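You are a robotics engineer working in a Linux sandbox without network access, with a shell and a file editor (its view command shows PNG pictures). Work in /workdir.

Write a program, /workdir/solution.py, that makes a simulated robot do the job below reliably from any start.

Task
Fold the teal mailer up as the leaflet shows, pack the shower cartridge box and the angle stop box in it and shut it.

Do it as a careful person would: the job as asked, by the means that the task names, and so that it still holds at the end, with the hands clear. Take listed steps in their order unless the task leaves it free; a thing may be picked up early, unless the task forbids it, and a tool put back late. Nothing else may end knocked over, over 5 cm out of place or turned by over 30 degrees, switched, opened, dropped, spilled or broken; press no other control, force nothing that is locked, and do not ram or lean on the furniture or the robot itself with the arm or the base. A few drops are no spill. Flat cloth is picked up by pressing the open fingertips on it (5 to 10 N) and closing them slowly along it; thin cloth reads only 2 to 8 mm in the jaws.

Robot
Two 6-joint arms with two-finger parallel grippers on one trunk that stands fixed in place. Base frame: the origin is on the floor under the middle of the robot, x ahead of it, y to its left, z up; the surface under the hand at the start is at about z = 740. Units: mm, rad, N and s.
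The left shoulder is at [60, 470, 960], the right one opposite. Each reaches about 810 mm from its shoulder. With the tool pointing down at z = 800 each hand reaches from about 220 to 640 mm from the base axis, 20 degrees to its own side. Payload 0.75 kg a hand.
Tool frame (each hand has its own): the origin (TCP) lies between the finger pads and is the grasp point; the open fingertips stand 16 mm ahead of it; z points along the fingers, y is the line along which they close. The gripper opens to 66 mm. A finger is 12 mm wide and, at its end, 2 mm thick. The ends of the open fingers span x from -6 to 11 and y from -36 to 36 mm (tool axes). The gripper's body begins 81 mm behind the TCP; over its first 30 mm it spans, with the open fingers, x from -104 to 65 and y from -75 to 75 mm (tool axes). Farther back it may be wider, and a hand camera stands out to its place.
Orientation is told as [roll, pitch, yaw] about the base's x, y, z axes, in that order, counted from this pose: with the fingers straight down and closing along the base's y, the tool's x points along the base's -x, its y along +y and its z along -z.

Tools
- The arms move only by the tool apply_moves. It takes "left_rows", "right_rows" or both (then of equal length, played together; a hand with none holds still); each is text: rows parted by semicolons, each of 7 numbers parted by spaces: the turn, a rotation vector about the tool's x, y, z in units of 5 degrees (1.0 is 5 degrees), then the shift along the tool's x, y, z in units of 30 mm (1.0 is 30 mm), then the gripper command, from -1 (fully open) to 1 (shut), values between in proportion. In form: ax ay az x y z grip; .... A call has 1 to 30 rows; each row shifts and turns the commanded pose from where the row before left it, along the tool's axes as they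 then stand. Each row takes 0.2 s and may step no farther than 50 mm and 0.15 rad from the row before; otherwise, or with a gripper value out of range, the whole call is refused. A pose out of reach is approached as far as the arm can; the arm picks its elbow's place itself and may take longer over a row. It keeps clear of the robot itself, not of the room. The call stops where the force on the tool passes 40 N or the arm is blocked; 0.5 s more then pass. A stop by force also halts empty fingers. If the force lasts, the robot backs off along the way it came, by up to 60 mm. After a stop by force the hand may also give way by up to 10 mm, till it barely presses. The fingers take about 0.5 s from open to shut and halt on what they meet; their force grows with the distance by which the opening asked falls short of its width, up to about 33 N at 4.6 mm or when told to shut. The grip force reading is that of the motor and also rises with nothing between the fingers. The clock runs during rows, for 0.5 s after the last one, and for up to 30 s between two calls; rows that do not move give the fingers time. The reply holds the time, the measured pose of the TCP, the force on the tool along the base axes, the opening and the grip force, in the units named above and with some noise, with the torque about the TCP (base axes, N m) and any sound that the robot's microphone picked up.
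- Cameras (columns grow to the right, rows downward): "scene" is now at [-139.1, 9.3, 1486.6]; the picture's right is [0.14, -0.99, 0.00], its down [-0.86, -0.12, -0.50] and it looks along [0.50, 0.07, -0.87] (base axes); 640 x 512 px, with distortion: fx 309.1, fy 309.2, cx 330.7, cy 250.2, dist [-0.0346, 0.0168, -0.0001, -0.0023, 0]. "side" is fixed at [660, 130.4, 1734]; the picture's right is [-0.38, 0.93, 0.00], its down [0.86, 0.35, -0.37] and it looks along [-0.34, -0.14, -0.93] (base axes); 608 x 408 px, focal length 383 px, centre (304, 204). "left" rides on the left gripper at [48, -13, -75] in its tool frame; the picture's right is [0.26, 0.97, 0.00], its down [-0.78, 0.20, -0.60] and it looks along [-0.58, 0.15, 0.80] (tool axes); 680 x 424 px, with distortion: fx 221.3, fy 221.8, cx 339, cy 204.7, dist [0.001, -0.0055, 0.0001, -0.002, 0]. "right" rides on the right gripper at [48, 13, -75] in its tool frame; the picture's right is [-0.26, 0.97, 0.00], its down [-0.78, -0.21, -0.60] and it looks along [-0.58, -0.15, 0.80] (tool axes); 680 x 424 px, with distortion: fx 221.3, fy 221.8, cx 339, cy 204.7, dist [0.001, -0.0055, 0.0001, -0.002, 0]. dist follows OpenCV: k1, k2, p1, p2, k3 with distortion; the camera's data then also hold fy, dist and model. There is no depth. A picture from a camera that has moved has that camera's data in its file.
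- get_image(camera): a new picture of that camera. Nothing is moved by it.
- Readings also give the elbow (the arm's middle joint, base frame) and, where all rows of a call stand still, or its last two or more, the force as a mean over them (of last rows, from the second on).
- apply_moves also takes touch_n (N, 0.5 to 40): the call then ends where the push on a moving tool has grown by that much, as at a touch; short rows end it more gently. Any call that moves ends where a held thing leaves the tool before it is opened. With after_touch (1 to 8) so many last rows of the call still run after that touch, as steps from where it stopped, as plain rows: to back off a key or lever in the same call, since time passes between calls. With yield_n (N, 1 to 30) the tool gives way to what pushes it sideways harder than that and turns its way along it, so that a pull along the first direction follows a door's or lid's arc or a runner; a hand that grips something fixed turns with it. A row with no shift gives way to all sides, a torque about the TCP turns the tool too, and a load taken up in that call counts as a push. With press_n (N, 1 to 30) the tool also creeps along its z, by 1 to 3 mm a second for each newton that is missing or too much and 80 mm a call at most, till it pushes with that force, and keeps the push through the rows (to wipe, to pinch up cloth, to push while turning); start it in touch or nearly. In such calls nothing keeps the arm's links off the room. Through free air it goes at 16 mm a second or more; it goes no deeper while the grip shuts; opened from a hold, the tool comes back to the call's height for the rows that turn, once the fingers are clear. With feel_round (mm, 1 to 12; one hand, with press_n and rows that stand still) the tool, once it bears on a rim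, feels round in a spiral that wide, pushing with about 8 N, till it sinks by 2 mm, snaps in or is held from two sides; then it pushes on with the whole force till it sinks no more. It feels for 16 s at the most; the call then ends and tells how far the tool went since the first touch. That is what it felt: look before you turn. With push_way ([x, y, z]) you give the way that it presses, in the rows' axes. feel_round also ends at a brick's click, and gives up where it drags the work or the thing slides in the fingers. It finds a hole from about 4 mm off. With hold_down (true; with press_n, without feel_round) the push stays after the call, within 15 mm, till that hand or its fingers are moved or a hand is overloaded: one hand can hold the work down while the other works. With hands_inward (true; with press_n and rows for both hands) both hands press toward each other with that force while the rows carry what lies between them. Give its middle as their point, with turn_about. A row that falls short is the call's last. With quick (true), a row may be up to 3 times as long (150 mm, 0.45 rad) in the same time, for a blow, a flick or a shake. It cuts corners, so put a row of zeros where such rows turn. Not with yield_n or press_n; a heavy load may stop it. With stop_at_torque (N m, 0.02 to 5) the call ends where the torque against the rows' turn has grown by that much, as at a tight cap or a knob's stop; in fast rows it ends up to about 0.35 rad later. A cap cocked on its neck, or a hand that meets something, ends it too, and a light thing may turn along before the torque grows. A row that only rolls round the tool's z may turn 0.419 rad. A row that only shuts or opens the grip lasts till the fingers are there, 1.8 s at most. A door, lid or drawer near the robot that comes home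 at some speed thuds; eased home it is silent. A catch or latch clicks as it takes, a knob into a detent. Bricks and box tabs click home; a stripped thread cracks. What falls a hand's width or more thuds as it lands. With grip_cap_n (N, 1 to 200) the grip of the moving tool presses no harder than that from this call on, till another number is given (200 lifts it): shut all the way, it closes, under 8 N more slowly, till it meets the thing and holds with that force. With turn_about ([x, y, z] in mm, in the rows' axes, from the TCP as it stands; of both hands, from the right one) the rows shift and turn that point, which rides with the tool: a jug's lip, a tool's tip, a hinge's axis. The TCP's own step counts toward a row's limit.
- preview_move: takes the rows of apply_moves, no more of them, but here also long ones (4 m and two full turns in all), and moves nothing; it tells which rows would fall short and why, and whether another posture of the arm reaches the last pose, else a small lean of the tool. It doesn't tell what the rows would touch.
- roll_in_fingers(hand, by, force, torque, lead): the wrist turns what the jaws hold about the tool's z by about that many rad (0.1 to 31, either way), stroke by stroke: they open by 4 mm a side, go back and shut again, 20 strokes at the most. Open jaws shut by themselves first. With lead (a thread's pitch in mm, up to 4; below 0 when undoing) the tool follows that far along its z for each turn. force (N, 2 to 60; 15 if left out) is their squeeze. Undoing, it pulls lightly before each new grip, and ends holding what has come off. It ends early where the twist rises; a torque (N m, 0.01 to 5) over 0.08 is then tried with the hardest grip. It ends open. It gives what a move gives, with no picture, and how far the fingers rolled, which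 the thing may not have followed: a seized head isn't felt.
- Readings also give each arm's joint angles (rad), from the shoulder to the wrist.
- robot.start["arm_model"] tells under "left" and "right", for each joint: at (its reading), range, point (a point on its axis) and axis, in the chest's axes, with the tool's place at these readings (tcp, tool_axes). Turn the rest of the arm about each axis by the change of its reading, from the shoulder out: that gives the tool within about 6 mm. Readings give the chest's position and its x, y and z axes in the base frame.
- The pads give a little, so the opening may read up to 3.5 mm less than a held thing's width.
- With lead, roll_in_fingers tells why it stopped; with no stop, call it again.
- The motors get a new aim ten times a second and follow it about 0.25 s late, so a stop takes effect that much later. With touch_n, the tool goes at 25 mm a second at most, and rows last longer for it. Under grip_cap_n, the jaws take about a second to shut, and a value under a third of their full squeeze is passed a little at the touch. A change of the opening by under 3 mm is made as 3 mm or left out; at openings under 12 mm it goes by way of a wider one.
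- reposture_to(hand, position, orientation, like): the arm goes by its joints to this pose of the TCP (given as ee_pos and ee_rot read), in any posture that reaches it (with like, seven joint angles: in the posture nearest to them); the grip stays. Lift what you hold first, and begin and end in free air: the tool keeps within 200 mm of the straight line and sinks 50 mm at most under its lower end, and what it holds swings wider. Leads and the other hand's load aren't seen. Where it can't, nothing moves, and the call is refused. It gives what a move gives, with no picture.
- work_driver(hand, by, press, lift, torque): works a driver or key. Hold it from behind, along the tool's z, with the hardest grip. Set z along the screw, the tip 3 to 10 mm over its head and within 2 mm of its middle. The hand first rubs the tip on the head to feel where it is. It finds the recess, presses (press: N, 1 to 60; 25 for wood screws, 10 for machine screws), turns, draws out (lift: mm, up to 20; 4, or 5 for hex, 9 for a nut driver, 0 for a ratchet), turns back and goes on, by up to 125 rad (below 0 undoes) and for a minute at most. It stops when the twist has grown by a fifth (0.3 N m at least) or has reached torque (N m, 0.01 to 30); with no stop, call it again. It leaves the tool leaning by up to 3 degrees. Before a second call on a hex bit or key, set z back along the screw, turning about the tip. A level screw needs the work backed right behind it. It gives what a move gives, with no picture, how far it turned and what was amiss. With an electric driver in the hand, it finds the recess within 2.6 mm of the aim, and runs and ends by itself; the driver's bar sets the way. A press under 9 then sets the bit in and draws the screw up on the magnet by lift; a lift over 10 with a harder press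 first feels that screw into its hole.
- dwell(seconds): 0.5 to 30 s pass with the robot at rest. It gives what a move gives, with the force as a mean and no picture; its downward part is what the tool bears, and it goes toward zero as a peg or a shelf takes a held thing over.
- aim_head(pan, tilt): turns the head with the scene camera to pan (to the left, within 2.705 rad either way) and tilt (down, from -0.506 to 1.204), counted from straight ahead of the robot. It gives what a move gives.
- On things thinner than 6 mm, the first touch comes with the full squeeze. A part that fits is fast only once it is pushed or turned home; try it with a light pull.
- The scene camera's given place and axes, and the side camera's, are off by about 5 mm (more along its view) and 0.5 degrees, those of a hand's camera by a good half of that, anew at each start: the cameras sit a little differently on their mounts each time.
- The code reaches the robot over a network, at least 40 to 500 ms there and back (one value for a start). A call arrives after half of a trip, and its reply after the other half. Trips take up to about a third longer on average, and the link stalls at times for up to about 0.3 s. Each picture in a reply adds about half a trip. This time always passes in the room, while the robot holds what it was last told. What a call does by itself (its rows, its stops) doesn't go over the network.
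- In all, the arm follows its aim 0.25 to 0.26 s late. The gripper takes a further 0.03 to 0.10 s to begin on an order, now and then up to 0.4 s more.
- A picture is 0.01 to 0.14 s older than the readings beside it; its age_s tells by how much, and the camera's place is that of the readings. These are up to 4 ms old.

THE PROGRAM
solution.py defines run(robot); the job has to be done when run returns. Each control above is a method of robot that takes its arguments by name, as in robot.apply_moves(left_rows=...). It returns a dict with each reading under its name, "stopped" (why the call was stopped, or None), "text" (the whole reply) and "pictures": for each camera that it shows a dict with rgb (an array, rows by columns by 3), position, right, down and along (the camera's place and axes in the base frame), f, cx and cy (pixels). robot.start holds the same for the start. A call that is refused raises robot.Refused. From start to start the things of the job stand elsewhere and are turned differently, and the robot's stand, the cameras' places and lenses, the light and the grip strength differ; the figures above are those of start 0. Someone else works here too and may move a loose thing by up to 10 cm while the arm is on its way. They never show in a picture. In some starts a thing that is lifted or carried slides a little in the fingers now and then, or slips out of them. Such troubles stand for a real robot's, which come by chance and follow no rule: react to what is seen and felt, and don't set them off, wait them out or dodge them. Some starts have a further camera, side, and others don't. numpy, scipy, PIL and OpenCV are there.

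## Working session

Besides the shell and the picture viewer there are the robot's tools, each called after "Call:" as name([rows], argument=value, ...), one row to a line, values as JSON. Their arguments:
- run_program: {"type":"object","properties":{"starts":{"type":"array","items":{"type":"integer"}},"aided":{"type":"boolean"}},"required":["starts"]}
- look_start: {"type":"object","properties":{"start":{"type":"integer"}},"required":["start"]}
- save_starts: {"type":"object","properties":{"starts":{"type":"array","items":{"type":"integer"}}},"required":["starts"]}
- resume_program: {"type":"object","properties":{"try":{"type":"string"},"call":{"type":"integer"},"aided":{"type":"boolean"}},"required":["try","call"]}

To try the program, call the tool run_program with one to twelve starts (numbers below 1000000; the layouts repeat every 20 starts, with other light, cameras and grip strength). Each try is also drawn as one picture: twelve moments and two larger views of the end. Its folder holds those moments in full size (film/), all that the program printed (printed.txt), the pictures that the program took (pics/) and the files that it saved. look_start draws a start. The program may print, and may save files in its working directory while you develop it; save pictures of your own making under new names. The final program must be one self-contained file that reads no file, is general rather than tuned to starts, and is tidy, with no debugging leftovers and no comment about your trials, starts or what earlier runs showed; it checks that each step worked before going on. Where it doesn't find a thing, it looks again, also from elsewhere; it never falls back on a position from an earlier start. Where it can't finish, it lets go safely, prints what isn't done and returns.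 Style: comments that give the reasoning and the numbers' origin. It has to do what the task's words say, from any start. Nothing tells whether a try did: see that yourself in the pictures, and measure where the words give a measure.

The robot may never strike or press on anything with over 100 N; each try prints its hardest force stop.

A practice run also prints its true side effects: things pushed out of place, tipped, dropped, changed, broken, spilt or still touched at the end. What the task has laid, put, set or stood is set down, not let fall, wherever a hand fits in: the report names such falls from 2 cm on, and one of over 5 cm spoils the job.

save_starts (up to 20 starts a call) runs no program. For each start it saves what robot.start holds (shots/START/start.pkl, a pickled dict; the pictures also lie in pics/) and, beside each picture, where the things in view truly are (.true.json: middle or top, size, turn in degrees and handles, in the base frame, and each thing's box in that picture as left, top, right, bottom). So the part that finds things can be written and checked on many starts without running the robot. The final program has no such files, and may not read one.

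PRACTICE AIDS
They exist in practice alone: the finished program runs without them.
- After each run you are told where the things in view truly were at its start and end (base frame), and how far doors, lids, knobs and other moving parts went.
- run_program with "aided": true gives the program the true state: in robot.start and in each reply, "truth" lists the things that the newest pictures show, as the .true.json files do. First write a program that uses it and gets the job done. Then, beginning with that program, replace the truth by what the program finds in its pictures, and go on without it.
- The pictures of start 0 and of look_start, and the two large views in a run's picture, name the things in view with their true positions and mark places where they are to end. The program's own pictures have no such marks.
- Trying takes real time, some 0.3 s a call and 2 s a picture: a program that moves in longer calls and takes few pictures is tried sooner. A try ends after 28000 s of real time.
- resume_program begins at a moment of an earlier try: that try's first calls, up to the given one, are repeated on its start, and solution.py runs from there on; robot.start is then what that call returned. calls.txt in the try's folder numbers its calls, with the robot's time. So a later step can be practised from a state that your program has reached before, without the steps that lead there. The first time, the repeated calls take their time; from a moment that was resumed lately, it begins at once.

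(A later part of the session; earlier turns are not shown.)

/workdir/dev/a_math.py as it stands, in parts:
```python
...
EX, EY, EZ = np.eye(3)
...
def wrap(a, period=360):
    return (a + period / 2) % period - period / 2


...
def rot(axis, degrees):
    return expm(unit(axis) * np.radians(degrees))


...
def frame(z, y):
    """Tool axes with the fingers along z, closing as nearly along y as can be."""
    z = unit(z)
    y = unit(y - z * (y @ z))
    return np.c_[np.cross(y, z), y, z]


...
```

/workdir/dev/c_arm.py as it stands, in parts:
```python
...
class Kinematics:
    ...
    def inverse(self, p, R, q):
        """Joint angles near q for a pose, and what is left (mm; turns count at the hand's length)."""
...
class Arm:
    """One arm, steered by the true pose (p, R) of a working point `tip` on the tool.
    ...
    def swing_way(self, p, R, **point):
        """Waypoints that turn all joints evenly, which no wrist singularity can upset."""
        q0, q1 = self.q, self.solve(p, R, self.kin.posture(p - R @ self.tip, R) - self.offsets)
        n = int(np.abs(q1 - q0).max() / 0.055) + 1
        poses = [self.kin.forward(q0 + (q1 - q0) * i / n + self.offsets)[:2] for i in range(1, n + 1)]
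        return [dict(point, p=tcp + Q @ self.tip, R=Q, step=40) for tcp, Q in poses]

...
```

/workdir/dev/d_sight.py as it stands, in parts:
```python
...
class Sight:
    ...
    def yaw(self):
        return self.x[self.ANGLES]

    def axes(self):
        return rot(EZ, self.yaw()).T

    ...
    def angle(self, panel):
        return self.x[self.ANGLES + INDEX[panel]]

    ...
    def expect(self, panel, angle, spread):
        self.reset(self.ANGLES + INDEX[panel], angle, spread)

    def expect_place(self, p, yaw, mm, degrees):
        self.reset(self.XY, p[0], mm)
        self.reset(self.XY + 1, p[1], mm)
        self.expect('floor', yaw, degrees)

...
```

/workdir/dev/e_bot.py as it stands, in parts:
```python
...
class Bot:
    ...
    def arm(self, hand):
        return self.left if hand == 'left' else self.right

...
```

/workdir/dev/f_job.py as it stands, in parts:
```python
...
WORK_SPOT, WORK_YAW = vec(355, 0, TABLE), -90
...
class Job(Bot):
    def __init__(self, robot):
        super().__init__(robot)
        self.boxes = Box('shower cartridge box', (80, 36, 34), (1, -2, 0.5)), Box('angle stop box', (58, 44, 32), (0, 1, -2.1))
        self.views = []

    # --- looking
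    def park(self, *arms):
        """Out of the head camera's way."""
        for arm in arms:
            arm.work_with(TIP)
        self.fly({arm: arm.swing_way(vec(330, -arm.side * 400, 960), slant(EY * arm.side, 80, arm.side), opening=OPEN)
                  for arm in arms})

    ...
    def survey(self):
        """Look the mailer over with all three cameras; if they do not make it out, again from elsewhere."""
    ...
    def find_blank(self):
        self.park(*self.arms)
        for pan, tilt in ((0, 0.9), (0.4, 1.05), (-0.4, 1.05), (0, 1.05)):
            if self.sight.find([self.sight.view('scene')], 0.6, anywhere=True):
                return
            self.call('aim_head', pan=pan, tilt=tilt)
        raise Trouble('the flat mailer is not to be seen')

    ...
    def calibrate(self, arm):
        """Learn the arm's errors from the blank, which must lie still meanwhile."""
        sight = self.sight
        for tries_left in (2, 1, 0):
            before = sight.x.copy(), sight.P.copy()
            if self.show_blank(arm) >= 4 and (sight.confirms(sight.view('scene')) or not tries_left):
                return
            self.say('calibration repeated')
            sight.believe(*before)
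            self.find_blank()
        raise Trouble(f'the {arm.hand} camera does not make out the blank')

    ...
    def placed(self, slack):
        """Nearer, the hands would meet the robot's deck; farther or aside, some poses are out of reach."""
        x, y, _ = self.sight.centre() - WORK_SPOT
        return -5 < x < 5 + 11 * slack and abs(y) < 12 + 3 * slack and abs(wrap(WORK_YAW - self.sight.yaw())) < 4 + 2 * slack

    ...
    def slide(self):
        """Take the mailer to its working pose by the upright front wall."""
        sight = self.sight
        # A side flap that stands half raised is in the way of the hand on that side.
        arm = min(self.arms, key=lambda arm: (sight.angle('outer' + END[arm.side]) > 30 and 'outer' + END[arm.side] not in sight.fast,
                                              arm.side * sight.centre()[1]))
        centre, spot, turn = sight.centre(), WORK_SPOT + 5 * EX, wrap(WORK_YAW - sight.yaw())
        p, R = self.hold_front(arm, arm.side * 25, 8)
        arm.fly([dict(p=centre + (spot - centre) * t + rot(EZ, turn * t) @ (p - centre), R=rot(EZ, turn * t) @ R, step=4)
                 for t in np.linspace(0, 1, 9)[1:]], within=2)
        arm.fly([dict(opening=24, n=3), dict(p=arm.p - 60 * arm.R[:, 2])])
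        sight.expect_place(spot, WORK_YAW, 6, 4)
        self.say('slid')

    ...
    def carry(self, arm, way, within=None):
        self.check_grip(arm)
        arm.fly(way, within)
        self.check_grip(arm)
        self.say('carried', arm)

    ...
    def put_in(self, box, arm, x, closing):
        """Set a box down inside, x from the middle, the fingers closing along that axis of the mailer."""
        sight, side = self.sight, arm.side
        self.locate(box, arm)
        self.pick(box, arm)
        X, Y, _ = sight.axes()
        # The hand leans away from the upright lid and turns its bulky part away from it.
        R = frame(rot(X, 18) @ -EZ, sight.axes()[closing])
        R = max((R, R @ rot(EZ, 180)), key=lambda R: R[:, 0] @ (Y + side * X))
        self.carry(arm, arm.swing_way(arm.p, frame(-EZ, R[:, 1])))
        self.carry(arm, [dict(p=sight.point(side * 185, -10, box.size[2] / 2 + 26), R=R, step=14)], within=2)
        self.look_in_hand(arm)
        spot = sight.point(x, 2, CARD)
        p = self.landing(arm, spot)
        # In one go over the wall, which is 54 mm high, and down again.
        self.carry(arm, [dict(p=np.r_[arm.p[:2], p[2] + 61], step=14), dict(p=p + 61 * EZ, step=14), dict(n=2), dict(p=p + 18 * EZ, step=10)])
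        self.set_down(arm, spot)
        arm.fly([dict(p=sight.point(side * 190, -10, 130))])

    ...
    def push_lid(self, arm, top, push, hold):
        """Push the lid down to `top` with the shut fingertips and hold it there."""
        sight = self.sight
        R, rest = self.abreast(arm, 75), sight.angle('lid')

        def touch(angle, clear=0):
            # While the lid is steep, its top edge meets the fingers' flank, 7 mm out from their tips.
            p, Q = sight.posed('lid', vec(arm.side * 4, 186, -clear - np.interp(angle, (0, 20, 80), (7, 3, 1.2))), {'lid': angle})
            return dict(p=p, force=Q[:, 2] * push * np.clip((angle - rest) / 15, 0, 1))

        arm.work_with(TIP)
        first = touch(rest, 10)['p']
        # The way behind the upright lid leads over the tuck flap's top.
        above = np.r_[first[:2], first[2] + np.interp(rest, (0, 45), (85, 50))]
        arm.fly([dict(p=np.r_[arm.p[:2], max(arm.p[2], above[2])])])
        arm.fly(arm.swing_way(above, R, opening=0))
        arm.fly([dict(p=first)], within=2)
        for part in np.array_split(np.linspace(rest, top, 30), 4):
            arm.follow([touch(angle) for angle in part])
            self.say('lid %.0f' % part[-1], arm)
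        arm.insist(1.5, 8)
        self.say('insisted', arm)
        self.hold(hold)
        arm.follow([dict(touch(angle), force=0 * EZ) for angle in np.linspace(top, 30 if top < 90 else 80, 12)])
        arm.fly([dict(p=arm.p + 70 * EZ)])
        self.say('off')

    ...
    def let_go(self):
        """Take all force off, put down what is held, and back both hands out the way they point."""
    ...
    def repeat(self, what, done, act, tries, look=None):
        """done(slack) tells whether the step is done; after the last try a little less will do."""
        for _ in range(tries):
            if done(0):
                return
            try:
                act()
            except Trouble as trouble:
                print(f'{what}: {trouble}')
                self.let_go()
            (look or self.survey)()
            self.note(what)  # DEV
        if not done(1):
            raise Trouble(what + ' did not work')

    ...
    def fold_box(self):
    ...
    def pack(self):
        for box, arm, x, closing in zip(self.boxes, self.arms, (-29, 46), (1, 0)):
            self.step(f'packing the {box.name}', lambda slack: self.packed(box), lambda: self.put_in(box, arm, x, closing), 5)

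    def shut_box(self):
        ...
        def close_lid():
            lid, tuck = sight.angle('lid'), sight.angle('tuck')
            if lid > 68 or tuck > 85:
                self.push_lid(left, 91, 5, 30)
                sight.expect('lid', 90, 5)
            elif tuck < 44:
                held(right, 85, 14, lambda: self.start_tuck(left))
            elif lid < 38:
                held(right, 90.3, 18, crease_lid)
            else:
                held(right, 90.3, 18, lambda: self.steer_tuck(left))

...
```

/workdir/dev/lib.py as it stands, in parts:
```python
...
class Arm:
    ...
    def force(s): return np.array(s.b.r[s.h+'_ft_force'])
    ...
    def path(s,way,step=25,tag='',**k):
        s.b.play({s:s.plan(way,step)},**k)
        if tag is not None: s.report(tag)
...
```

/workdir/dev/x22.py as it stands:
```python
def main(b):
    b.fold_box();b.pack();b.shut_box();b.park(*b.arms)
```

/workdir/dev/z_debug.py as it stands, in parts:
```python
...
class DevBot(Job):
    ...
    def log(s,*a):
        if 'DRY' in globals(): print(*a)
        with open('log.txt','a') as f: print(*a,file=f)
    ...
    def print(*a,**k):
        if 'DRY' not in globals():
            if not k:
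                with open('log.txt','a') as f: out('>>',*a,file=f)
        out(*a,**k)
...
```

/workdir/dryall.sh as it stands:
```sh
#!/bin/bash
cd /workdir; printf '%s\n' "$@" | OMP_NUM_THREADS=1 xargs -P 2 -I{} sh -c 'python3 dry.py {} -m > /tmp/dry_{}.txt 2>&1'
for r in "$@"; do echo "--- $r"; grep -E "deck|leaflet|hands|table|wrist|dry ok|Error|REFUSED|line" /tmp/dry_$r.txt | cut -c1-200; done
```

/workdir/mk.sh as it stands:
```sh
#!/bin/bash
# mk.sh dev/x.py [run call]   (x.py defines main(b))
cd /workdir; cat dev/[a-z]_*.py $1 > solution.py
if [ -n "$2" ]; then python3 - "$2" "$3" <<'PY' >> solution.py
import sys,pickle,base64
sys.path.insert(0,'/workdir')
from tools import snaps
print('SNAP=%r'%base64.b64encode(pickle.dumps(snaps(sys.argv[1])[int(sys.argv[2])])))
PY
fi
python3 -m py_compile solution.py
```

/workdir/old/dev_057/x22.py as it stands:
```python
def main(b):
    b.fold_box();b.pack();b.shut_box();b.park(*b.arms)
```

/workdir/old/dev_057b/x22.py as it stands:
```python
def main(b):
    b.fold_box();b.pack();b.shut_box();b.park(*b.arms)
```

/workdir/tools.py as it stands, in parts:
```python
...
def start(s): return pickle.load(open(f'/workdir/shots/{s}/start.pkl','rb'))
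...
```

```bash
cd /workdir && cat > dev/x30.py <<'EOF'
import os
ON=[]
def _survey(b):
    x,y,w=map(float,os.environ['AT'].split(','))
    Job.survey(b)
    if b.placed(0): ON.append(1)
    if len(ON)>0: b.sight.expect_place((x,y),-90+w,1,1)
DevBot.survey=_survey
def main(b):
    b.find_blank();b.sight.expect_place((355,0),-90,1,1)
    b.placed0=1
    Job.find_blank=lambda s:None
    _p=Job.placed;Job.placed=lambda s,k:_p(s,1)
    b.fold_box();b.pack();b.shut_box();b.park(*b.arms)
EOF
cat > corners.sh <<'EOF'
#!/bin/bash
cd /workdir; ./mk.sh dev/x30.py; A="370.5,14,5.5 370.5,-14,-5.5 350.5,14,-5.5 350.5,-14,5.5 370.5,14,-5.5 370.5,-14,5.5 350.5,14,5.5 350.5,-14,-5.5"
for at in $A; do echo $at; done | OMP_NUM_THREADS=1 xargs -P 2 -I{} sh -c 'AT={} python3 dry.py 5 > /tmp/dry_{}.txt 2>&1'
for at in $A; do echo "--- $at"; grep -E "deck|leaflet|hands|table|wrist|dry ok|Error|REFUSED|line" /tmp/dry_$at.txt | cut -c1-260 | tail -7; done
EOF
chmod +x corners.sh; ./corners.sh
```

```text
--- 370.5,14,5.5
dry ok ['lifting the back wall: the right hand cannot reach [395. -36. 851.]', 'lifting the back wall: the right hand cannot reach [395. -36. 851.]', 'lifting the back wall: the right hand cannot reach [395. -36. 851.]', "TROUBLE lifting the back wall did not 
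--- 370.5,-14,-5.5
dry ok ['folding the left wing: the left hand cannot reach [417.  35. 860.]', 'folding the left wing: the left hand cannot reach [417.  35. 860.]', 'folding the left wing: the left hand cannot reach [417.  35. 860.]', "TROUBLE folding the left wing did not wor
--- 350.5,14,-5.5
dry ok ['END 498 M=(402 -22 741 y-88 t0)']
--- 350.5,-14,5.5
dry ok ['packing the angle stop box: the right hand cannot reach [ 495. -375.  774.]', 'packing the angle stop box: the right hand cannot reach [ 495. -375.  774.]', 'packing the angle stop box: the right hand cannot reach [ 495. -375.  774.]', 'packing the an
--- 370.5,14,-5.5
dry ok ['END 498 M=(402 -22 741 y-88 t0)']
--- 370.5,-14,5.5
dry ok ['packing the angle stop box: the right hand cannot reach [ 495. -375.  774.]', 'packing the angle stop box: the right hand cannot reach [ 495. -375.  774.]', 'packing the angle stop box: the right hand cannot reach [ 495. -375.  774.]', 'packing the an
--- 350.5,14,5.5
dry ok ['packing the angle stop box: the right hand cannot reach [ 495. -375.  774.]', 'packing the angle stop box: the right hand cannot reach [ 495. -375.  774.]', 'packing the angle stop box: the right hand cannot reach [ 495. -375.  774.]', 'packing the an
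--- 350.5,-14,-5.5
dry ok ['END 498 M=(402 -22 741 y-88 t0)']
```

```bash
cd /workdir && cat >> dev/z_debug.py <<'EOF'
_solve=Arm.solve
def solve(self,p,R,near):
    try: return _solve(self,p,R,near)
    except OutOfReach as e:
        import traceback
        q,left=self.kin.inverse(p-R@self.tip,R,near+self.offsets)
        self.bot.log('   reach',[f.name+':%d'%f.lineno for f in traceback.extract_stack()][-7:-2],np.round(q-self.offsets,2).tolist(),'left %.1f'%left);raise
Arm.solve=solve
EOF
./mk.sh dev/x30.py; python3 -c "
from tools import *
st=start(5);print(np.round(st['arm_model']['right']['range'],2).tolist())"; for at in 370.5,14,5.5 370.5,-14,-5.5 350.5,14,5.5; do AT=$at python3 dry.py 5 -v 2>/dev/null | grep "   reach" | head -2; done
```

```text
[[-3.05, 3.05], [-1.82, 1.22], [0.0, 0.0], [0.03, 3.11], [-3.05, 3.05], [-1.83, 2.2], [-3.05, 3.05]]
   reach ['start_back:1164', 'follow:352', 'play:1866', 'play:841', 'plan:316'] [0.69, 1.29, 0.18, 0.68, 1.97, -0.7] left 1.6
   reach ['start_back:1164', 'follow:352', 'play:1866', 'play:841', 'plan:316'] [0.69, 1.29, 0.18, 0.68, 1.97, -0.7] left 1.6
   reach ['twist:1584', 'follow:352', 'play:1866', 'play:841', 'plan:316'] [0.99, 1.16, 0.28, -0.31, 1.87, 2.03] left 0.0
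   reach ['twist:1584', 'follow:352', 'play:1866', 'play:841', 'plan:316'] [0.99, 1.16, 0.28, -0.31, 1.87, 2.03] left 0.0
   reach ['step:1720', 'repeat:1697', 'attempt:1718', '<lambda>:1789', 'put_in:1527'] [0.22, 0.57, 1.7, -0.0, 0.87, -3.02] left 0.0
   reach ['step:1720', 'repeat:1697', 'attempt:1718', '<lambda>:1789', 'put_in:1527'] [0.22, 0.57, 1.7, -0.0, 0.87, -3.02] left 0.0
```

```bash
cd /workdir && cat > /tmp/ed.py <<'EOF'
def sub(path, pairs):
    s=open(path).read()
    for a,b in pairs:
        assert s.count(a)==1,(path,s.count(a),a)
        s=s.replace(a,b)
    open(path,'w').write(s)
EOF
python3 - <<'EOF'
import sys;sys.path.insert(0,'/tmp')
from ed import sub
sub('/workdir/dev/f_job.py',[
('return -5 < x < 5 + 11 * slack and abs(y) < 12 + 3 * slack and abs(wrap(WORK_YAW - self.sight.yaw())) < 4 + 2 * slack',
 'return -5 < x < 7 + 6 * slack and abs(y) < 10 + 4 * slack and abs(wrap(WORK_YAW - self.sight.yaw())) < 4 + 2 * slack'),
('WORK_SPOT + 5 * EX, wrap','WORK_SPOT + 2 * EX, wrap'),
('        self.views = []\n','        self.views, self.troubled = [], False\n'),
('''                print(f'{what}: {trouble}')
                self.let_go()
''','''                print(f'{what}: {trouble}')
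                self.troubled = True
                self.let_go()
'''),
('''        sight = self.sight
        if not any(arm.force.any() for arm in self.arms) and max(sight.angle('lid'), sight.angle('tuck')) < 25:
            try:
                self.repeat('putting the mailer back', lambda slack: self.placed(1), self.slide if sight.angle('front') > 60 else self.drag_blank, 4)
''','''        sight, least, self.troubled = self.sight, int(not self.troubled), False
        if not any(arm.force.any() for arm in self.arms) and max(sight.angle('lid'), sight.angle('tuck')) < 25:
            try:
                self.repeat('putting the mailer back', lambda slack: self.placed(max(slack, least)),
                            self.slide if sight.angle('front') > 60 else self.drag_blank, 4)
'''),
('self.carry(arm, arm.swing_way(arm.p, frame(-EZ, R[:, 1])))','self.carry(arm, arm.swing_way(arm.p, frame(-EZ, rot(EZ, -15 * side) @ R[:, 1])))'),
])
EOF
sed -i 's/370.5/367.5/g; s/,14,/,13.5,/g; s/,-14,/,-13.5,/g' corners.sh; ./corners.sh
cat > dev/x31.py <<'EOF'
import os
def main(b):
    b.find_blank();b.park(*b.arms);s=b.sight
    for k,v in {'front':80,'back':80}.items(): s.expect(k,v,1)
    for x in (300,330,360,400,450):
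        row=''
        for y in (-100,-50,0,50,100):
            for w in (-40,-15,0,15,40):
                s.expect_place((x,y),-90+w,1,1)
                try: b.slide();row+='.'
                except Trouble as e: row+='X';b.let_go()
                b.survey()
            row+=' '
        import sys;sys.stderr.write('row %d %s\n'%(x,row))
EOF
./mk.sh dev/x31.py; python3 dry.py 5 2>&1 | grep -E "^row|dry ok|Error" | cut -c1-100
```

```text
--- 367.5,13.5,5.5
dry ok ['lifting the back wall: the right hand cannot reach [392. -36. 851.]', 'lifting the back wall: the right hand cannot reach [392. -36. 851.]', 'lifting the back wall: the right hand cannot reach [392. -36. 851.]', "TROUBLE lifting the back wall did not 
--- 367.5,-13.5,-5.5
dry ok ['shutting the lid: the left hand cannot reach [439. -16. 961.]', 'shutting the lid: the left hand cannot reach [439. -16. 961.]', 'shutting the lid: the left hand cannot reach [439. -16. 961.]', 'shutting the lid: the left hand cannot reach [439. -16. 
--- 350.5,13.5,-5.5
dry ok ['END 497 M=(402 -22 741 y-88 t0)']
--- 350.5,-13.5,5.5
   ** CLOSE 486 ['close_lid:1809', 'push_lid:1626'] {'hands': 5}
dry ok ['END 491 M=(402 -22 741 y-88 t0)']
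--- 367.5,13.5,-5.5
dry ok ['END 497 M=(402 -22 741 y-88 t0)']
--- 367.5,-13.5,5.5
   ** CLOSE 488 ['close_lid:1809', 'push_lid:1626'] {'hands': 5}
dry ok ['END 493 M=(402 -22 741 y-88 t0)']
--- 350.5,13.5,5.5
dry ok ['END 490 M=(402 -22 741 y-88 t0)']
--- 350.5,-13.5,-5.5
dry ok ['END 497 M=(402 -22 741 y-88 t0)']
row 300 ..... ..... ..... ..... ..... 
row 330 ..... ..... ..... ..... ..... 
row 360 ..... ..... ..... ..... ..... 
row 400 ..... ..... ..... ..... ..... 
row 450 ..... ..... ..... ..... ..... 
dry ok ['END 1223 M=(402 -22 741 y-88 t0)']
```

```bash
cd /workdir && python3 - <<'EOF'
import sys;sys.path.insert(0,'/tmp')
from ed import sub
sub('/workdir/dev/f_job.py',[
('above = np.r_[first[:2], first[2] + np.interp(rest, (0, 45), (85, 50))]','above = first + arm.side * 35 * sight.axes()[0] + np.interp(rest, (0, 45), (75, 50)) * EZ'),
('''                self.push_lid(left, 91, 5, 30)
''','''                self.park(right)
                self.push_lid(left, 91, 5, 30)
'''),
])
EOF
sed -i 's/^cd \/workdir; .\/mk.sh dev\/x30.py; A=.*/cd \/workdir; .\/mk.sh dev\/x30.py; A="$*"/' corners.sh; ./corners.sh 362,10,4 362,-10,-4 367.5,-13.5,-5.5 367.5,-13.5,5.5 366,5,2 360,13.5,5.5
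```

```text
--- 362,10,4
dry ok ['END 490 M=(402 -22 741 y-88 t0)']
--- 362,-10,-4
dry ok ['END 497 M=(402 -22 741 y-88 t0)']
--- 367.5,-13.5,-5.5
dry ok ['END 497 M=(402 -22 741 y-88 t0)']
--- 367.5,-13.5,5.5
dry ok ['END 494 M=(402 -22 741 y-88 t0)']
--- 366,5,2
dry ok ['END 489 M=(402 -22 741 y-88 t0)']
--- 360,13.5,5.5
dry ok ['END 491 M=(402 -22 741 y-88 t0)']
```

```bash
cd /workdir && ./mk.sh dev/x22.py && ./dryall.sh 0 3 7 12
```

```text
--- 0
dry ok ['END 504 M=(404 -1 741 y-122 t0)']
--- 3
dry ok ['END 522 M=(358 -99 741 y19 t0)']
--- 7
dry ok ['END 543 M=(490 40 741 y88 t0)']
--- 12
dry ok ['END 523 M=(430 -68 741 y-148 t0)']
```

Call:
run_program(starts=[205,206,209,212,215,217,218,219,200,201,204,213], aided=true)

```text
start 205: the program ran to its end; ended at 1247 s after 511 calls; force stops 1, the hardest at 40 N; side effects: none; picture: runs/058_start205/film.png
truly, at the start (base frame, mm): teal mailer middle [402.0, -22.0, 741.0], turned -88.0 degrees; shower cartridge box middle [488.0, 238.0, 757.0], turned -36.0 degrees; teal mailer inside top [406.0, -22.0, 743.0], turned -88.0 degrees; angle stop box middle [405.0, -358.0, 756.0], turned 173.0 degrees; teal mailer right inner wall middle [407.0, -198.0, 741.0], turned to 0.0 degrees (shut 90.0, open 0.0); teal mailer left front ear middle [323.0, 88.0, 741.0], turned to -0.0 degrees (shut 90.0, open 0.0); teal mailer right wall top middle [406.0, -170.0, 741.0], turned to -0.0 degrees (shut 90.0, open 0.0); teal mailer left outer wall middle [398.0, 97.0, 741.0], turned to -0.0 degrees (shut 90.0, open 0.0); teal mailer left wall top middle [398.0, 126.0, 741.0], turned to -0.0 degrees (shut 90.0, open 0.0); teal mailer left inner wall middle [397.0, 154.0, 741.0], turned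 to 0.0 degrees (shut 90.0, open 0.0); teal mailer right outer wall middle [405.0, -141.0, 741.0], turned to -0.0 degrees (shut 90.0, open 0.0); teal mailer front wall middle [325.0, -24.0, 741.0], turned to 0.0 degrees (shut 90.0, open 0.0); teal mailer right back ear middle [481.0, -132.0, 741.0], turned to 0.0 degrees (shut 90.0, open 0.0); teal mailer left back ear middle [474.0, 92.0, 741.0], turned to 0.0 degrees (shut 90.0, open 0.0); teal mailer right front ear middle [330.0, -137.0, 741.0], turned to -0.0 degrees (shut 90.0, open 0.0); teal mailer back wall middle [479.0, -20.0, 741.0], turned to -0.0 degrees (shut 90.0, open 0.0)
truly, at the end (base frame, mm): teal mailer middle [357.0, 6.0, 741.0], turned -91.0 degrees; shower cartridge box middle [491.0, 336.0, 757.0], turned 0.0 degrees; teal mailer inside top [361.0, 6.0, 743.0], turned -91.0 degrees; angle stop box middle [498.0, -374.0, 756.0], turned -179.0 degrees; teal mailer right inner wall middle [356.0, -98.0, 805.0], turned to 64.9 degrees (shut 90.0, open 0.0); teal mailer right wall top middle [356.0, -117.0, 787.0], turned to 23.7 degrees (shut 90.0, open 0.0); teal mailer left lid wing middle [435.0, 106.0, 840.0], turned to -0.9 degrees (shut 90.0, open 0.0); teal mailer right lid wing middle [432.0, -95.0, 840.0], turned to -1.4 degrees (shut 90.0, open 0.0); teal mailer left front ear middle [325.0, 100.0, 769.0], turned to 80.8 degrees (shut 90.0, open 0.0); teal mailer right front ear middle [323.0, -84.0, 769.0], turned to 88.0 degrees (shut 90.0, open 0.0); teal mailer right outer wall middle [356.0, -102.0, 762.0], turned to 54.7 degrees (shut 90.0, open 0.0); teal mailer left back ear middle [395.0, 101.0, 770.0], turned to 77.2 degrees (shut 90.0, open 0.0); teal mailer right back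 ear middle [392.0, -85.0, 770.0], turned to 86.6 degrees (shut 90.0, open 0.0); teal mailer left outer wall middle [359.0, 125.0, 742.0], turned to 0.3 degrees (shut 90.0, open 0.0); teal mailer left wall top middle [359.0, 154.0, 742.0], turned to 0.2 degrees (shut 90.0, open 0.0); teal mailer left inner wall middle [360.0, 182.0, 742.0], turned to -0.0 degrees (shut 90.0, open 0.0)
truly, parts that move: teal mailer right inner wall turns from 90 (shut) to 0 (open) degrees: 0 at the start, 0 to 113.4 on the way, 64.9 at the end; teal mailer left front ear turns from 90 (shut) to 0 (open) degrees: -0 at the start, -2.3 to 148.3 on the way, 80.8 at the end; teal mailer right wall top turns from 90 (shut) to 0 (open) degrees: -0 at the start, -0 to 71.6 on the way, 23.7 at the end; teal mailer left outer wall turns from 90 (shut) to 0 (open) degrees: -0 at the start, -0 to 2.7 on the way, 0.3 at the end; teal mailer left wall top turns from 90 (shut) to 0 (open) degrees: -0 at the start, -0 to 0.2 on the way, 0.2 at the end; teal mailer left inner wall turns from 90 (shut) to 0 (open) degrees: 0 at the start, 0 to 0 on the way, -0 at the end; teal mailer right outer wall turns from 90 (shut) to 0 (open) degrees: -0 at the start, -0.1 to 95.2 on the way, 54.7 at the end; teal mailer front wall turns from 90 (shut) to 0 (open) degrees: 0 at the start, 0 to 135.5 on the way, 92.7 at the end
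rolling the right inner wall in: stopped in row 1 (right hand): the force on the tool passed its limit at 40 N (the readings are from after the stop); the commanded pose is now the measured one
TROUBLE rolling the right inner wall in did not work ['fold_box:1784', 'fold_side:1764', 'step:1722', 'repeat:1705']
#480 rolling the right inner wall in: fel=81 rr=27 front=92 bel=77 back=92 wr=0 (357 6 741 y-91 t0)
#511 rolling the right inner wall in: rr=24 front=93 back=93 wr=-1 (357 6 741 y-91 t0)
END 511 ir=65 fel=81 rr=24 or=55 front=93 ber=87 bel=77 fer=88 back=93 wl=-1 lid=-1 wr=-1 M=(357 6 741 y-91 t0)

start 206: the program ran to its end; ended at 1305 s after 481 calls; force stops 0; side effects: none; picture: runs/058_start206/film.png
truly, at the start (base frame, mm): teal mailer middle [391.0, -81.0, 741.0], turned -11.0 degrees; shower cartridge box middle [489.0, 262.0, 757.0], turned -20.0 degrees; teal mailer inside top [392.0, -77.0, 743.0], turned -11.0 degrees; angle stop box middle [365.0, -397.0, 756.0], turned -121.0 degrees; teal mailer left lid wing middle [322.0, 89.0, 741.0], turned to 0.0 degrees (shut 90.0, open 0.0); teal mailer left back ear middle [295.0, 15.0, 741.0], turned to 0.0 degrees (shut 90.0, open 0.0); teal mailer lid middle [420.0, 69.0, 741.0], turned to -0.0 degrees (shut 90.0, open 0.0); teal mailer back wall middle [406.0, -5.0, 741.0], turned to -0.0 degrees (shut 90.0, open 0.0); teal mailer tuck flap middle [434.0, 139.0, 741.0], turned to -0.0 degrees (shut 90.0, open 0.0); teal mailer left outer wall middle [274.0, -58.0, 741.0], turned to -0.0 degrees (shut 90.0, open 0.0); teal mailer left wall top middle [246.0, -53.0, 741.0], turned to -0.0 degrees (shut 90.0, open 0.0); teal mailer left inner wall middle [219.0,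 -48.0, 741.0], turned to -0.0 degrees (shut 90.0, open 0.0); teal mailer right lid wing middle [519.0, 51.0, 741.0], turned to 0.0 degrees (shut 90.0, open 0.0); teal mailer right back ear middle [516.0, -27.0, 741.0], turned to 0.0 degrees (shut 90.0, open 0.0); teal mailer left front ear middle [267.0, -134.0, 741.0], turned to -0.0 degrees (shut 90.0, open 0.0); teal mailer front wall middle [377.0, -156.0, 741.0], turned to 0.0 degrees (shut 90.0, open 0.0)
truly, at the end (base frame, mm): teal mailer middle [359.0, -2.0, 741.0], turned -90.0 degrees; shower cartridge box middle [494.0, 337.0, 757.0], turned 0.0 degrees; teal mailer inside top [363.0, -2.0, 743.0], turned -90.0 degrees; angle stop box middle [500.0, -372.0, 756.0], turned -179.0 degrees; teal mailer right inner wall middle [360.0, -107.0, 803.0], turned to 83.0 degrees (shut 90.0, open 0.0); teal mailer right lid wing middle [430.0, -102.0, 842.0], turned to -1.4 degrees (shut 90.0, open 0.0); teal mailer left lid wing middle [428.0, 99.0, 842.0], turned to 0.9 degrees (shut 90.0, open 0.0); teal mailer right wall top middle [360.0, -126.0, 786.0], turned to 8.1 degrees (shut 90.0, open 0.0); teal mailer right front ear middle [326.0, -93.0, 769.0], turned to 87.3 degrees (shut 90.0, open 0.0); teal mailer right outer wall middle [360.0, -110.0, 763.0], turned to 55.0 degrees (shut 90.0, open 0.0); teal mailer left front ear middle [325.0, 93.0, 769.0], turned to 78.7 degrees (shut 90.0, open 0.0); teal mailer right back ear middle [394.0, -92.0, 769.0], turned to 88.0 degrees (shut 90.0, open 0.0); teal mailer left back ear middle [394.0, 95.0, 769.0], turned to 72.7 degrees (shut 90.0, open 0.0); teal mailer left wall top middle [359.0, 146.0, 742.0], turned to 0.2 degrees (shut 90.0, open 0.0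); teal mailer tuck flap middle [442.0, -1.0, 911.0], turned to 0.5 degrees (shut 90.0, open 0.0); teal mailer left outer wall middle [359.0, 117.0, 742.0], turned to 0.8 degrees (shut 90.0, open 0.0)
truly, parts that move: teal mailer left lid wing turns from 90 (shut) to 0 (open) degrees: 0 at the start, -0.3 to 1 on the way, 0.9 at the end; teal mailer left back ear turns from 90 (shut) to 0 (open) degrees: 0 at the start, -3.3 to 140.9 on the way, 72.7 at the end; teal mailer lid turns from 90 (shut) to 0 (open) degrees: -0 at the start, -0.8 to 6.7 on the way, -0.7 at the end; teal mailer back wall turns from 90 (shut) to 0 (open) degrees: -0 at the start, -0.4 to 92.7 on the way, 89.8 at the end; teal mailer tuck flap turns from 90 (shut) to 0 (open) degrees: -0 at the start, -0 to 0.5 on the way, 0.5 at the end; teal mailer left outer wall turns from 90 (shut) to 0 (open) degrees: -0 at the start, -8.9 to 8.6 on the way, 0.8 at the end; teal mailer left wall top turns from 90 (shut) to 0 (open) degrees: -0 at the start, -3.6 to 1 on the way, 0.2 at the end; teal mailer left inner wall turns from 90 (shut) to 0 (open) degrees: -0 at the start, -2.3 to 1.1 on the way, 0.1 at the end
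TROUBLE rolling the right inner wall in did not work ['fold_box:1784', 'fold_side:1764', 'step:1722', 'repeat:1705']
#452 putting the mailer back: back=79 front=80 (359 0 741 y-90 t0)
#481 rolling the right inner wall in: bel=73 back=90 ol=1 wr=-1 fel=79 front=92 rr=8 ir=83 (359 -2 741 y-90 t0)
END 481 wl=1 bel=73 lid=-1 back=90 ol=1 wr=-1 ber=88 fel=79 front=92 fer=87 or=55 rr=8 ir=83 M=(359 -2 741 y-90 t0)

start 209: the program ran to its end; ended at 1899 s after 801 calls; force stops 0; side effects: none; picture: runs/058_start209/film.png
truly, at the start (base frame, mm): teal mailer middle [375.0, -78.0, 741.0], turned 18.0 degrees; shower cartridge box middle [335.0, 304.0, 757.0], turned -24.0 degrees; teal mailer inside top [374.0, -74.0, 743.0], turned 18.0 degrees; angle stop box middle [380.0, -305.0, 756.0], turned 60.0 degrees; teal mailer lid middle [328.0, 67.0, 741.0], turned to -0.0 degrees (shut 90.0, open 0.0); teal mailer tuck flap middle [306.0, 135.0, 741.0], turned to -0.0 degrees (shut 90.0, open 0.0); teal mailer back wall middle [351.0, -5.0, 741.0], turned to -0.0 degrees (shut 90.0, open 0.0); teal mailer right lid wing middle [423.0, 99.0, 741.0], turned to 0.0 degrees (shut 90.0, open 0.0); teal mailer left lid wing middle [232.0, 37.0, 741.0], turned to 0.0 degrees (shut 90.0, open 0.0); teal mailer left front ear middle [292.0, -185.0, 741.0], turned to -0.0 degrees (shut 90.0, open 0.0); teal mailer right back ear middle [458.0, 29.0, 741.0], turned to 0.0 degrees (shut 90.0, open 0.0); teal mailer left outer wall middle [262.0, -115.0, 741.0], turned to -0.0 degrees (shut 90.0, open 0.0); teal mailer front wall middle [399.0, -151.0, 741.0], turned to 0.0 degrees (shut 90.0, open 0.0); teal mailer left wall top middle [234.0,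 -124.0, 741.0], turned to -0.0 degrees (shut 90.0, open 0.0); teal mailer left back ear middle [245.0, -41.0, 741.0], turned to 0.0 degrees (shut 90.0, open 0.0); teal mailer left inner wall middle [208.0, -132.0, 741.0], turned to -0.0 degrees (shut 90.0, open 0.0)
truly, at the end (base frame, mm): teal mailer middle [372.0, -10.0, 742.0], turned -103.0 degrees; shower cartridge box middle [383.0, 20.0, 760.0], turned -106.0 degrees; teal mailer inside top [376.0, -11.0, 743.0], turned -103.0 degrees; angle stop box middle [362.0, -44.0, 759.0], turned 167.0 degrees; teal mailer right lid wing middle [355.0, -88.0, 812.0], turned to 95.5 degrees (shut 90.0, open 0.0); teal mailer right wall top middle [352.0, -98.0, 792.0], turned to 95.0 degrees (shut 90.0, open 0.0); teal mailer left lid wing middle [392.0, 69.0, 812.0], turned to 90.5 degrees (shut 90.0, open 0.0); teal mailer right outer wall middle [351.0, -101.0, 767.0], turned to 89.5 degrees (shut 90.0, open 0.0); teal mailer right inner wall middle [353.0, -94.0, 767.0], turned to 84.2 degrees (shut 90.0, open 0.0); teal mailer right front ear middle [324.0, -91.0, 765.0], turned to 89.4 degrees (shut 90.0, open 0.0); teal mailer tuck flap middle [327.0, 0.0, 856.0], turned to 45.3 degrees (shut 90.0, open 0.0); teal mailer left wall top middle [393.0, 78.0, 792.0], turned to 94.8 degrees (shut 90.0, open 0.0); teal mailer right back ear middle [380.0, -104.0, 765.0], turned to 89.4 degrees (shut 90.0, open 0.0); teal mailer lid middle [385.0, -13.0, 825.0], turned to 48.3 degrees (shut 90.0, open 0.0); teal mailer left front ear middle [365.0, 84.0, 765.0], turned to 89.4 degrees (shut 90.0, open 0.0); teal mailer left outer wall middle [394.0, 81.0, 767.0], turned to 89.5 degrees (shut 90.0, open 0.0)
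truly, parts that move: teal mailer lid turns from 90 (shut) to 0 (open) degrees: -0 at the start, -6.9 to 86.7 on the way, 48.3 at the end; teal mailer tuck flap turns from 90 (shut) to 0 (open) degrees: -0 at the start, -14.8 to 96.2 on the way, 45.3 at the end; teal mailer back wall turns from 90 (shut) to 0 (open) degrees: -0 at the start, -0 to 91.5 on the way, 90.5 at the end; teal mailer right lid wing turns from 90 (shut) to 0 (open) degrees: 0 at the start, -1.5 to 159.1 on the way, 95.5 at the end; teal mailer left lid wing turns from 90 (shut) to 0 (open) degrees: 0 at the start, -1.8 to 151.3 on the way, 90.5 at the end; teal mailer left front ear turns from 90 (shut) to 0 (open) degrees: -0 at the start, -2.5 to 147.4 on the way, 89.4 at the end; teal mailer right back ear turns from 90 (shut) to 0 (open) degrees: 0 at the start, 0 to 146.2 on the way, 89.4 at the end; teal mailer left outer wall turns from 90 (shut) to 0 (open) degrees: -0 at the start, -0.1 to 90.5 on the way, 89.5 at the end
shutting the lid: the right hand cannot reach [334. -93. 794.]
the right hand cannot reach [334. -91. 805.]
the right hand cannot reach [332. -99. 808.]
shutting the lid: the right hand cannot reach [334. -93. 794.]
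the right hand cannot reach [ 333. -100.  808.]
shutting the lid: the right hand cannot reach [334. -93. 794.]
the right hand cannot reach [334. -90. 807.]
the right hand cannot reach [332. -99. 810.]
shutting the lid: the right hand cannot reach [335. -91. 794.]
the right hand cannot reach [ 333. -105.  813.]
TROUBLE shutting the lid did not work ['shut_box:1822', 'step:1722', 'repeat:1705']
#789 shutting the lid: lid=50 (371 -12 742 y-104 t0)
#801 shutting the lid: lid=48 back=90 (372 -10 742 y-103 t0)
END 801 lid=48 tuck=45 back=90 wr=96 wl=90 fel=89 ber=89 ol=90 front=91 rl=95 bel=89 il=84 fer=89 or=90 rr=95 ir=84 M=(372 -10 742 y-103 t0)

start 212: the program ran to its end; ended at 1104 s after 467 calls; force stops 0; side effects: none; picture: runs/058_start212/film.png
truly, at the start (base frame, mm): teal mailer middle [430.0, -68.0, 741.0], turned -148.0 degrees; shower cartridge box middle [384.0, 278.0, 757.0], turned 46.0 degrees; teal mailer inside top [432.0, -71.0, 743.0], turned -148.0 degrees; angle stop box middle [424.0, -353.0, 756.0], turned 31.0 degrees; teal mailer right lid wing middle [428.0, -251.0, 741.0], turned to 0.0 degrees (shut 90.0, open 0.0); teal mailer tuck flap middle [550.0, -257.0, 741.0], turned to -0.0 degrees (shut 90.0, open 0.0); teal mailer front wall middle [389.0, -3.0, 741.0], turned to 0.0 degrees (shut 90.0, open 0.0); teal mailer lid middle [512.0, -196.0, 741.0], turned to -0.0 degrees (shut 90.0, open 0.0); teal mailer right back ear middle [376.0, -192.0, 741.0], turned to 0.0 degrees (shut 90.0, open 0.0); teal mailer left front ear middle [484.0, 56.0, 741.0], turned to -0.0 degrees (shut 90.0, open 0.0); teal mailer right front ear middle [295.0, -64.0, 741.0], turned to -0.0 degrees (shut 90.0, open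 0.0); teal mailer back wall middle [472.0, -133.0, 741.0], turned to -0.0 degrees (shut 90.0, open 0.0); teal mailer left outer wall middle [530.0, -4.0, 741.0], turned to -0.0 degrees (shut 90.0, open 0.0); teal mailer left lid wing middle [597.0, -143.0, 741.0], turned to 0.0 degrees (shut 90.0, open 0.0); teal mailer right outer wall middle [330.0, -132.0, 741.0], turned to -0.0 degrees (shut 90.0, open 0.0); teal mailer left wall top middle [555.0, 12.0, 741.0], turned to -0.0 degrees (shut 90.0, open 0.0)
truly, at the end (base frame, mm): teal mailer middle [358.0, -1.0, 741.0], turned -92.0 degrees; shower cartridge box middle [495.0, 333.0, 757.0], turned -1.0 degrees; teal mailer inside top [362.0, -1.0, 743.0], turned -92.0 degrees; angle stop box middle [491.0, -377.0, 756.0], turned -1.0 degrees; teal mailer right inner wall middle [355.0, -104.0, 802.0], turned to 75.2 degrees (shut 90.0, open 0.0); teal mailer right lid wing middle [425.0, -103.0, 842.0], turned to -1.5 degrees (shut 90.0, open 0.0); teal mailer left lid wing middle [431.0, 97.0, 842.0], turned to -0.1 degrees (shut 90.0, open 0.0); teal mailer right wall top middle [354.0, -125.0, 787.0], turned to 21.6 degrees (shut 90.0, open 0.0); teal mailer left front ear middle [325.0, 96.0, 770.0], turned to 75.9 degrees (shut 90.0, open 0.0); teal mailer right front ear middle [319.0, -90.0, 770.0], turned to 88.5 degrees (shut 90.0, open 0.0); teal mailer right outer wall middle [355.0, -109.0, 762.0], turned to 54.6 degrees (shut 90.0, open 0.0); teal mailer left back ear middle [396.0, 93.0, 769.0], turned to 77.2 degrees (shut 90.0, open 0.0); teal mailer right back ear middle [389.0, -94.0, 769.0], turned to 85.1 degrees (shut 90.0, open 0.0); teal mailer left wall top middle [363.0, 147.0,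 742.0], turned to 0.1 degrees (shut 90.0, open 0.0); teal mailer left outer wall middle [362.0, 118.0, 742.0], turned to 0.3 degrees (shut 90.0, open 0.0); teal mailer left inner wall middle [364.0, 175.0, 742.0], turned to 0.1 degrees (shut 90.0, open 0.0)
truly, parts that move: teal mailer right lid wing turns from 90 (shut) to 0 (open) degrees: 0 at the start, -2.5 to 6.2 on the way, -1.5 at the end; teal mailer tuck flap turns from 90 (shut) to 0 (open) degrees: -0 at the start, -0 to -0 on the way, 0 at the end; teal mailer front wall turns from 90 (shut) to 0 (open) degrees: 0 at the start, 0 to 127.6 on the way, 92.5 at the end; teal mailer lid turns from 90 (shut) to 0 (open) degrees: -0 at the start, -0.6 to 6.3 on the way, -0.6 at the end; teal mailer right back ear turns from 90 (shut) to 0 (open) degrees: 0 at the start, -2.8 to 142.8 on the way, 85.1 at the end; teal mailer left front ear turns from 90 (shut) to 0 (open) degrees: -0 at the start, -0.1 to 148.3 on the way, 75.9 at the end; teal mailer right front ear turns from 90 (shut) to 0 (open) degrees: -0 at the start, -0 to 148.5 on the way, 88.5 at the end; teal mailer back wall turns from 90 (shut) to 0 (open) degrees: -0 at the start, -0 to 92.7 on the way, 92.7 at the end
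TROUBLE rolling the right inner wall in did not work ['fold_box:1784', 'fold_side:1764', 'step:1722', 'repeat:1705']
#437 rolling the right inner wall in: wr=-2 front=90 fer=88 back=93 rr=20 bel=75 (358 -1 741 y-92 t0)
#467 rolling the right inner wall in: front=92 lid=-1 or=55 rr=22 bel=77 (358 -1 741 y-92 t0)
END 467 wr=-2 front=92 lid=-1 ber=85 fel=76 fer=88 back=93 or=55 ir=75 rr=22 bel=77 M=(358 -1 741 y-92 t0)

start 215: the program ran to its end; ended at 1039 s after 453 calls; force stops 0; side effects: none; picture: runs/058_start215/film.png
truly, at the start (base frame, mm): teal mailer middle [433.0, 12.0, 741.0], turned 174.0 degrees; shower cartridge box middle [408.0, 243.0, 757.0], turned 36.0 degrees; teal mailer inside top [433.0, 8.0, 743.0], turned 174.0 degrees; angle stop box middle [388.0, -328.0, 756.0], turned 77.0 degrees; teal mailer right lid wing middle [316.0, -130.0, 741.0], turned to 0.0 degrees (shut 90.0, open 0.0); teal mailer right back ear middle [313.0, -51.0, 741.0], turned to 0.0 degrees (shut 90.0, open 0.0); teal mailer lid middle [416.0, -140.0, 741.0], turned to -0.0 degrees (shut 90.0, open 0.0); teal mailer tuck flap middle [408.0, -211.0, 741.0], turned to -0.0 degrees (shut 90.0, open 0.0); teal mailer back wall middle [424.0, -65.0, 741.0], turned to -0.0 degrees (shut 90.0, open 0.0); teal mailer right outer wall middle [315.0, 25.0, 741.0], turned to -0.0 degrees (shut 90.0, open 0.0); teal mailer right wall top middle [286.0, 28.0, 741.0], turned to -0.0 degrees (shut 90.0, open 0.0); teal mailer right inner wall middle [258.0, 31.0, 741.0], turned to 0.0 degrees (shut 90.0, open 0.0); teal mailer left lid wing middle [515.0, -152.0, 741.0], turned to 0.0 degrees (shut 90.0, open 0.0); teal mailer right front ear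 middle [330.0, 99.0, 741.0], turned to -0.0 degrees (shut 90.0, open 0.0); teal mailer left back ear middle [536.0, -76.0, 741.0], turned to 0.0 degrees (shut 90.0, open 0.0); teal mailer front wall middle [442.0, 88.0, 741.0], turned to 0.0 degrees (shut 90.0, open 0.0)
truly, at the end (base frame, mm): teal mailer middle [362.0, 5.0, 741.0], turned -91.0 degrees; shower cartridge box middle [503.0, 325.0, 757.0], turned -2.0 degrees; teal mailer inside top [366.0, 5.0, 743.0], turned -91.0 degrees; angle stop box middle [492.0, -383.0, 756.0], turned -1.0 degrees; teal mailer right inner wall middle [360.0, -99.0, 804.0], turned to 68.7 degrees (shut 90.0, open 0.0); teal mailer left lid wing middle [435.0, 103.0, 842.0], turned to 0.5 degrees (shut 90.0, open 0.0); teal mailer right lid wing middle [431.0, -97.0, 841.0], turned to -1.4 degrees (shut 90.0, open 0.0); teal mailer right wall top middle [359.0, -119.0, 787.0], turned to 20.9 degrees (shut 90.0, open 0.0); teal mailer left front ear middle [328.0, 97.0, 771.0], turned to 84.6 degrees (shut 90.0, open 0.0); teal mailer right front ear middle [324.0, -85.0, 771.0], turned to 88.4 degrees (shut 90.0, open 0.0); teal mailer right outer wall middle [360.0, -103.0, 763.0], turned to 55.3 degrees (shut 90.0, open 0.0); teal mailer left back ear middle [399.0, 98.0, 769.0], turned to 78.9 degrees (shut 90.0, open 0.0); teal mailer right back ear middle [394.0, -88.0, 769.0], turned to 83.6 degrees (shut 90.0, open 0.0); teal mailer tuck flap middle [447.0, 3.0, 911.0], turned to -0.0 degrees (shut 90.0, open 0.0); teal mailer left outer wall middle [365.0, 124.0, 742.0], turned to 0.8 degrees (shut 90.0, open 0.0); teal mailer left wall top middle [365.0, 152.0, 742.0], turned to 0.1 degrees (shut 90.0, open 0.0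)
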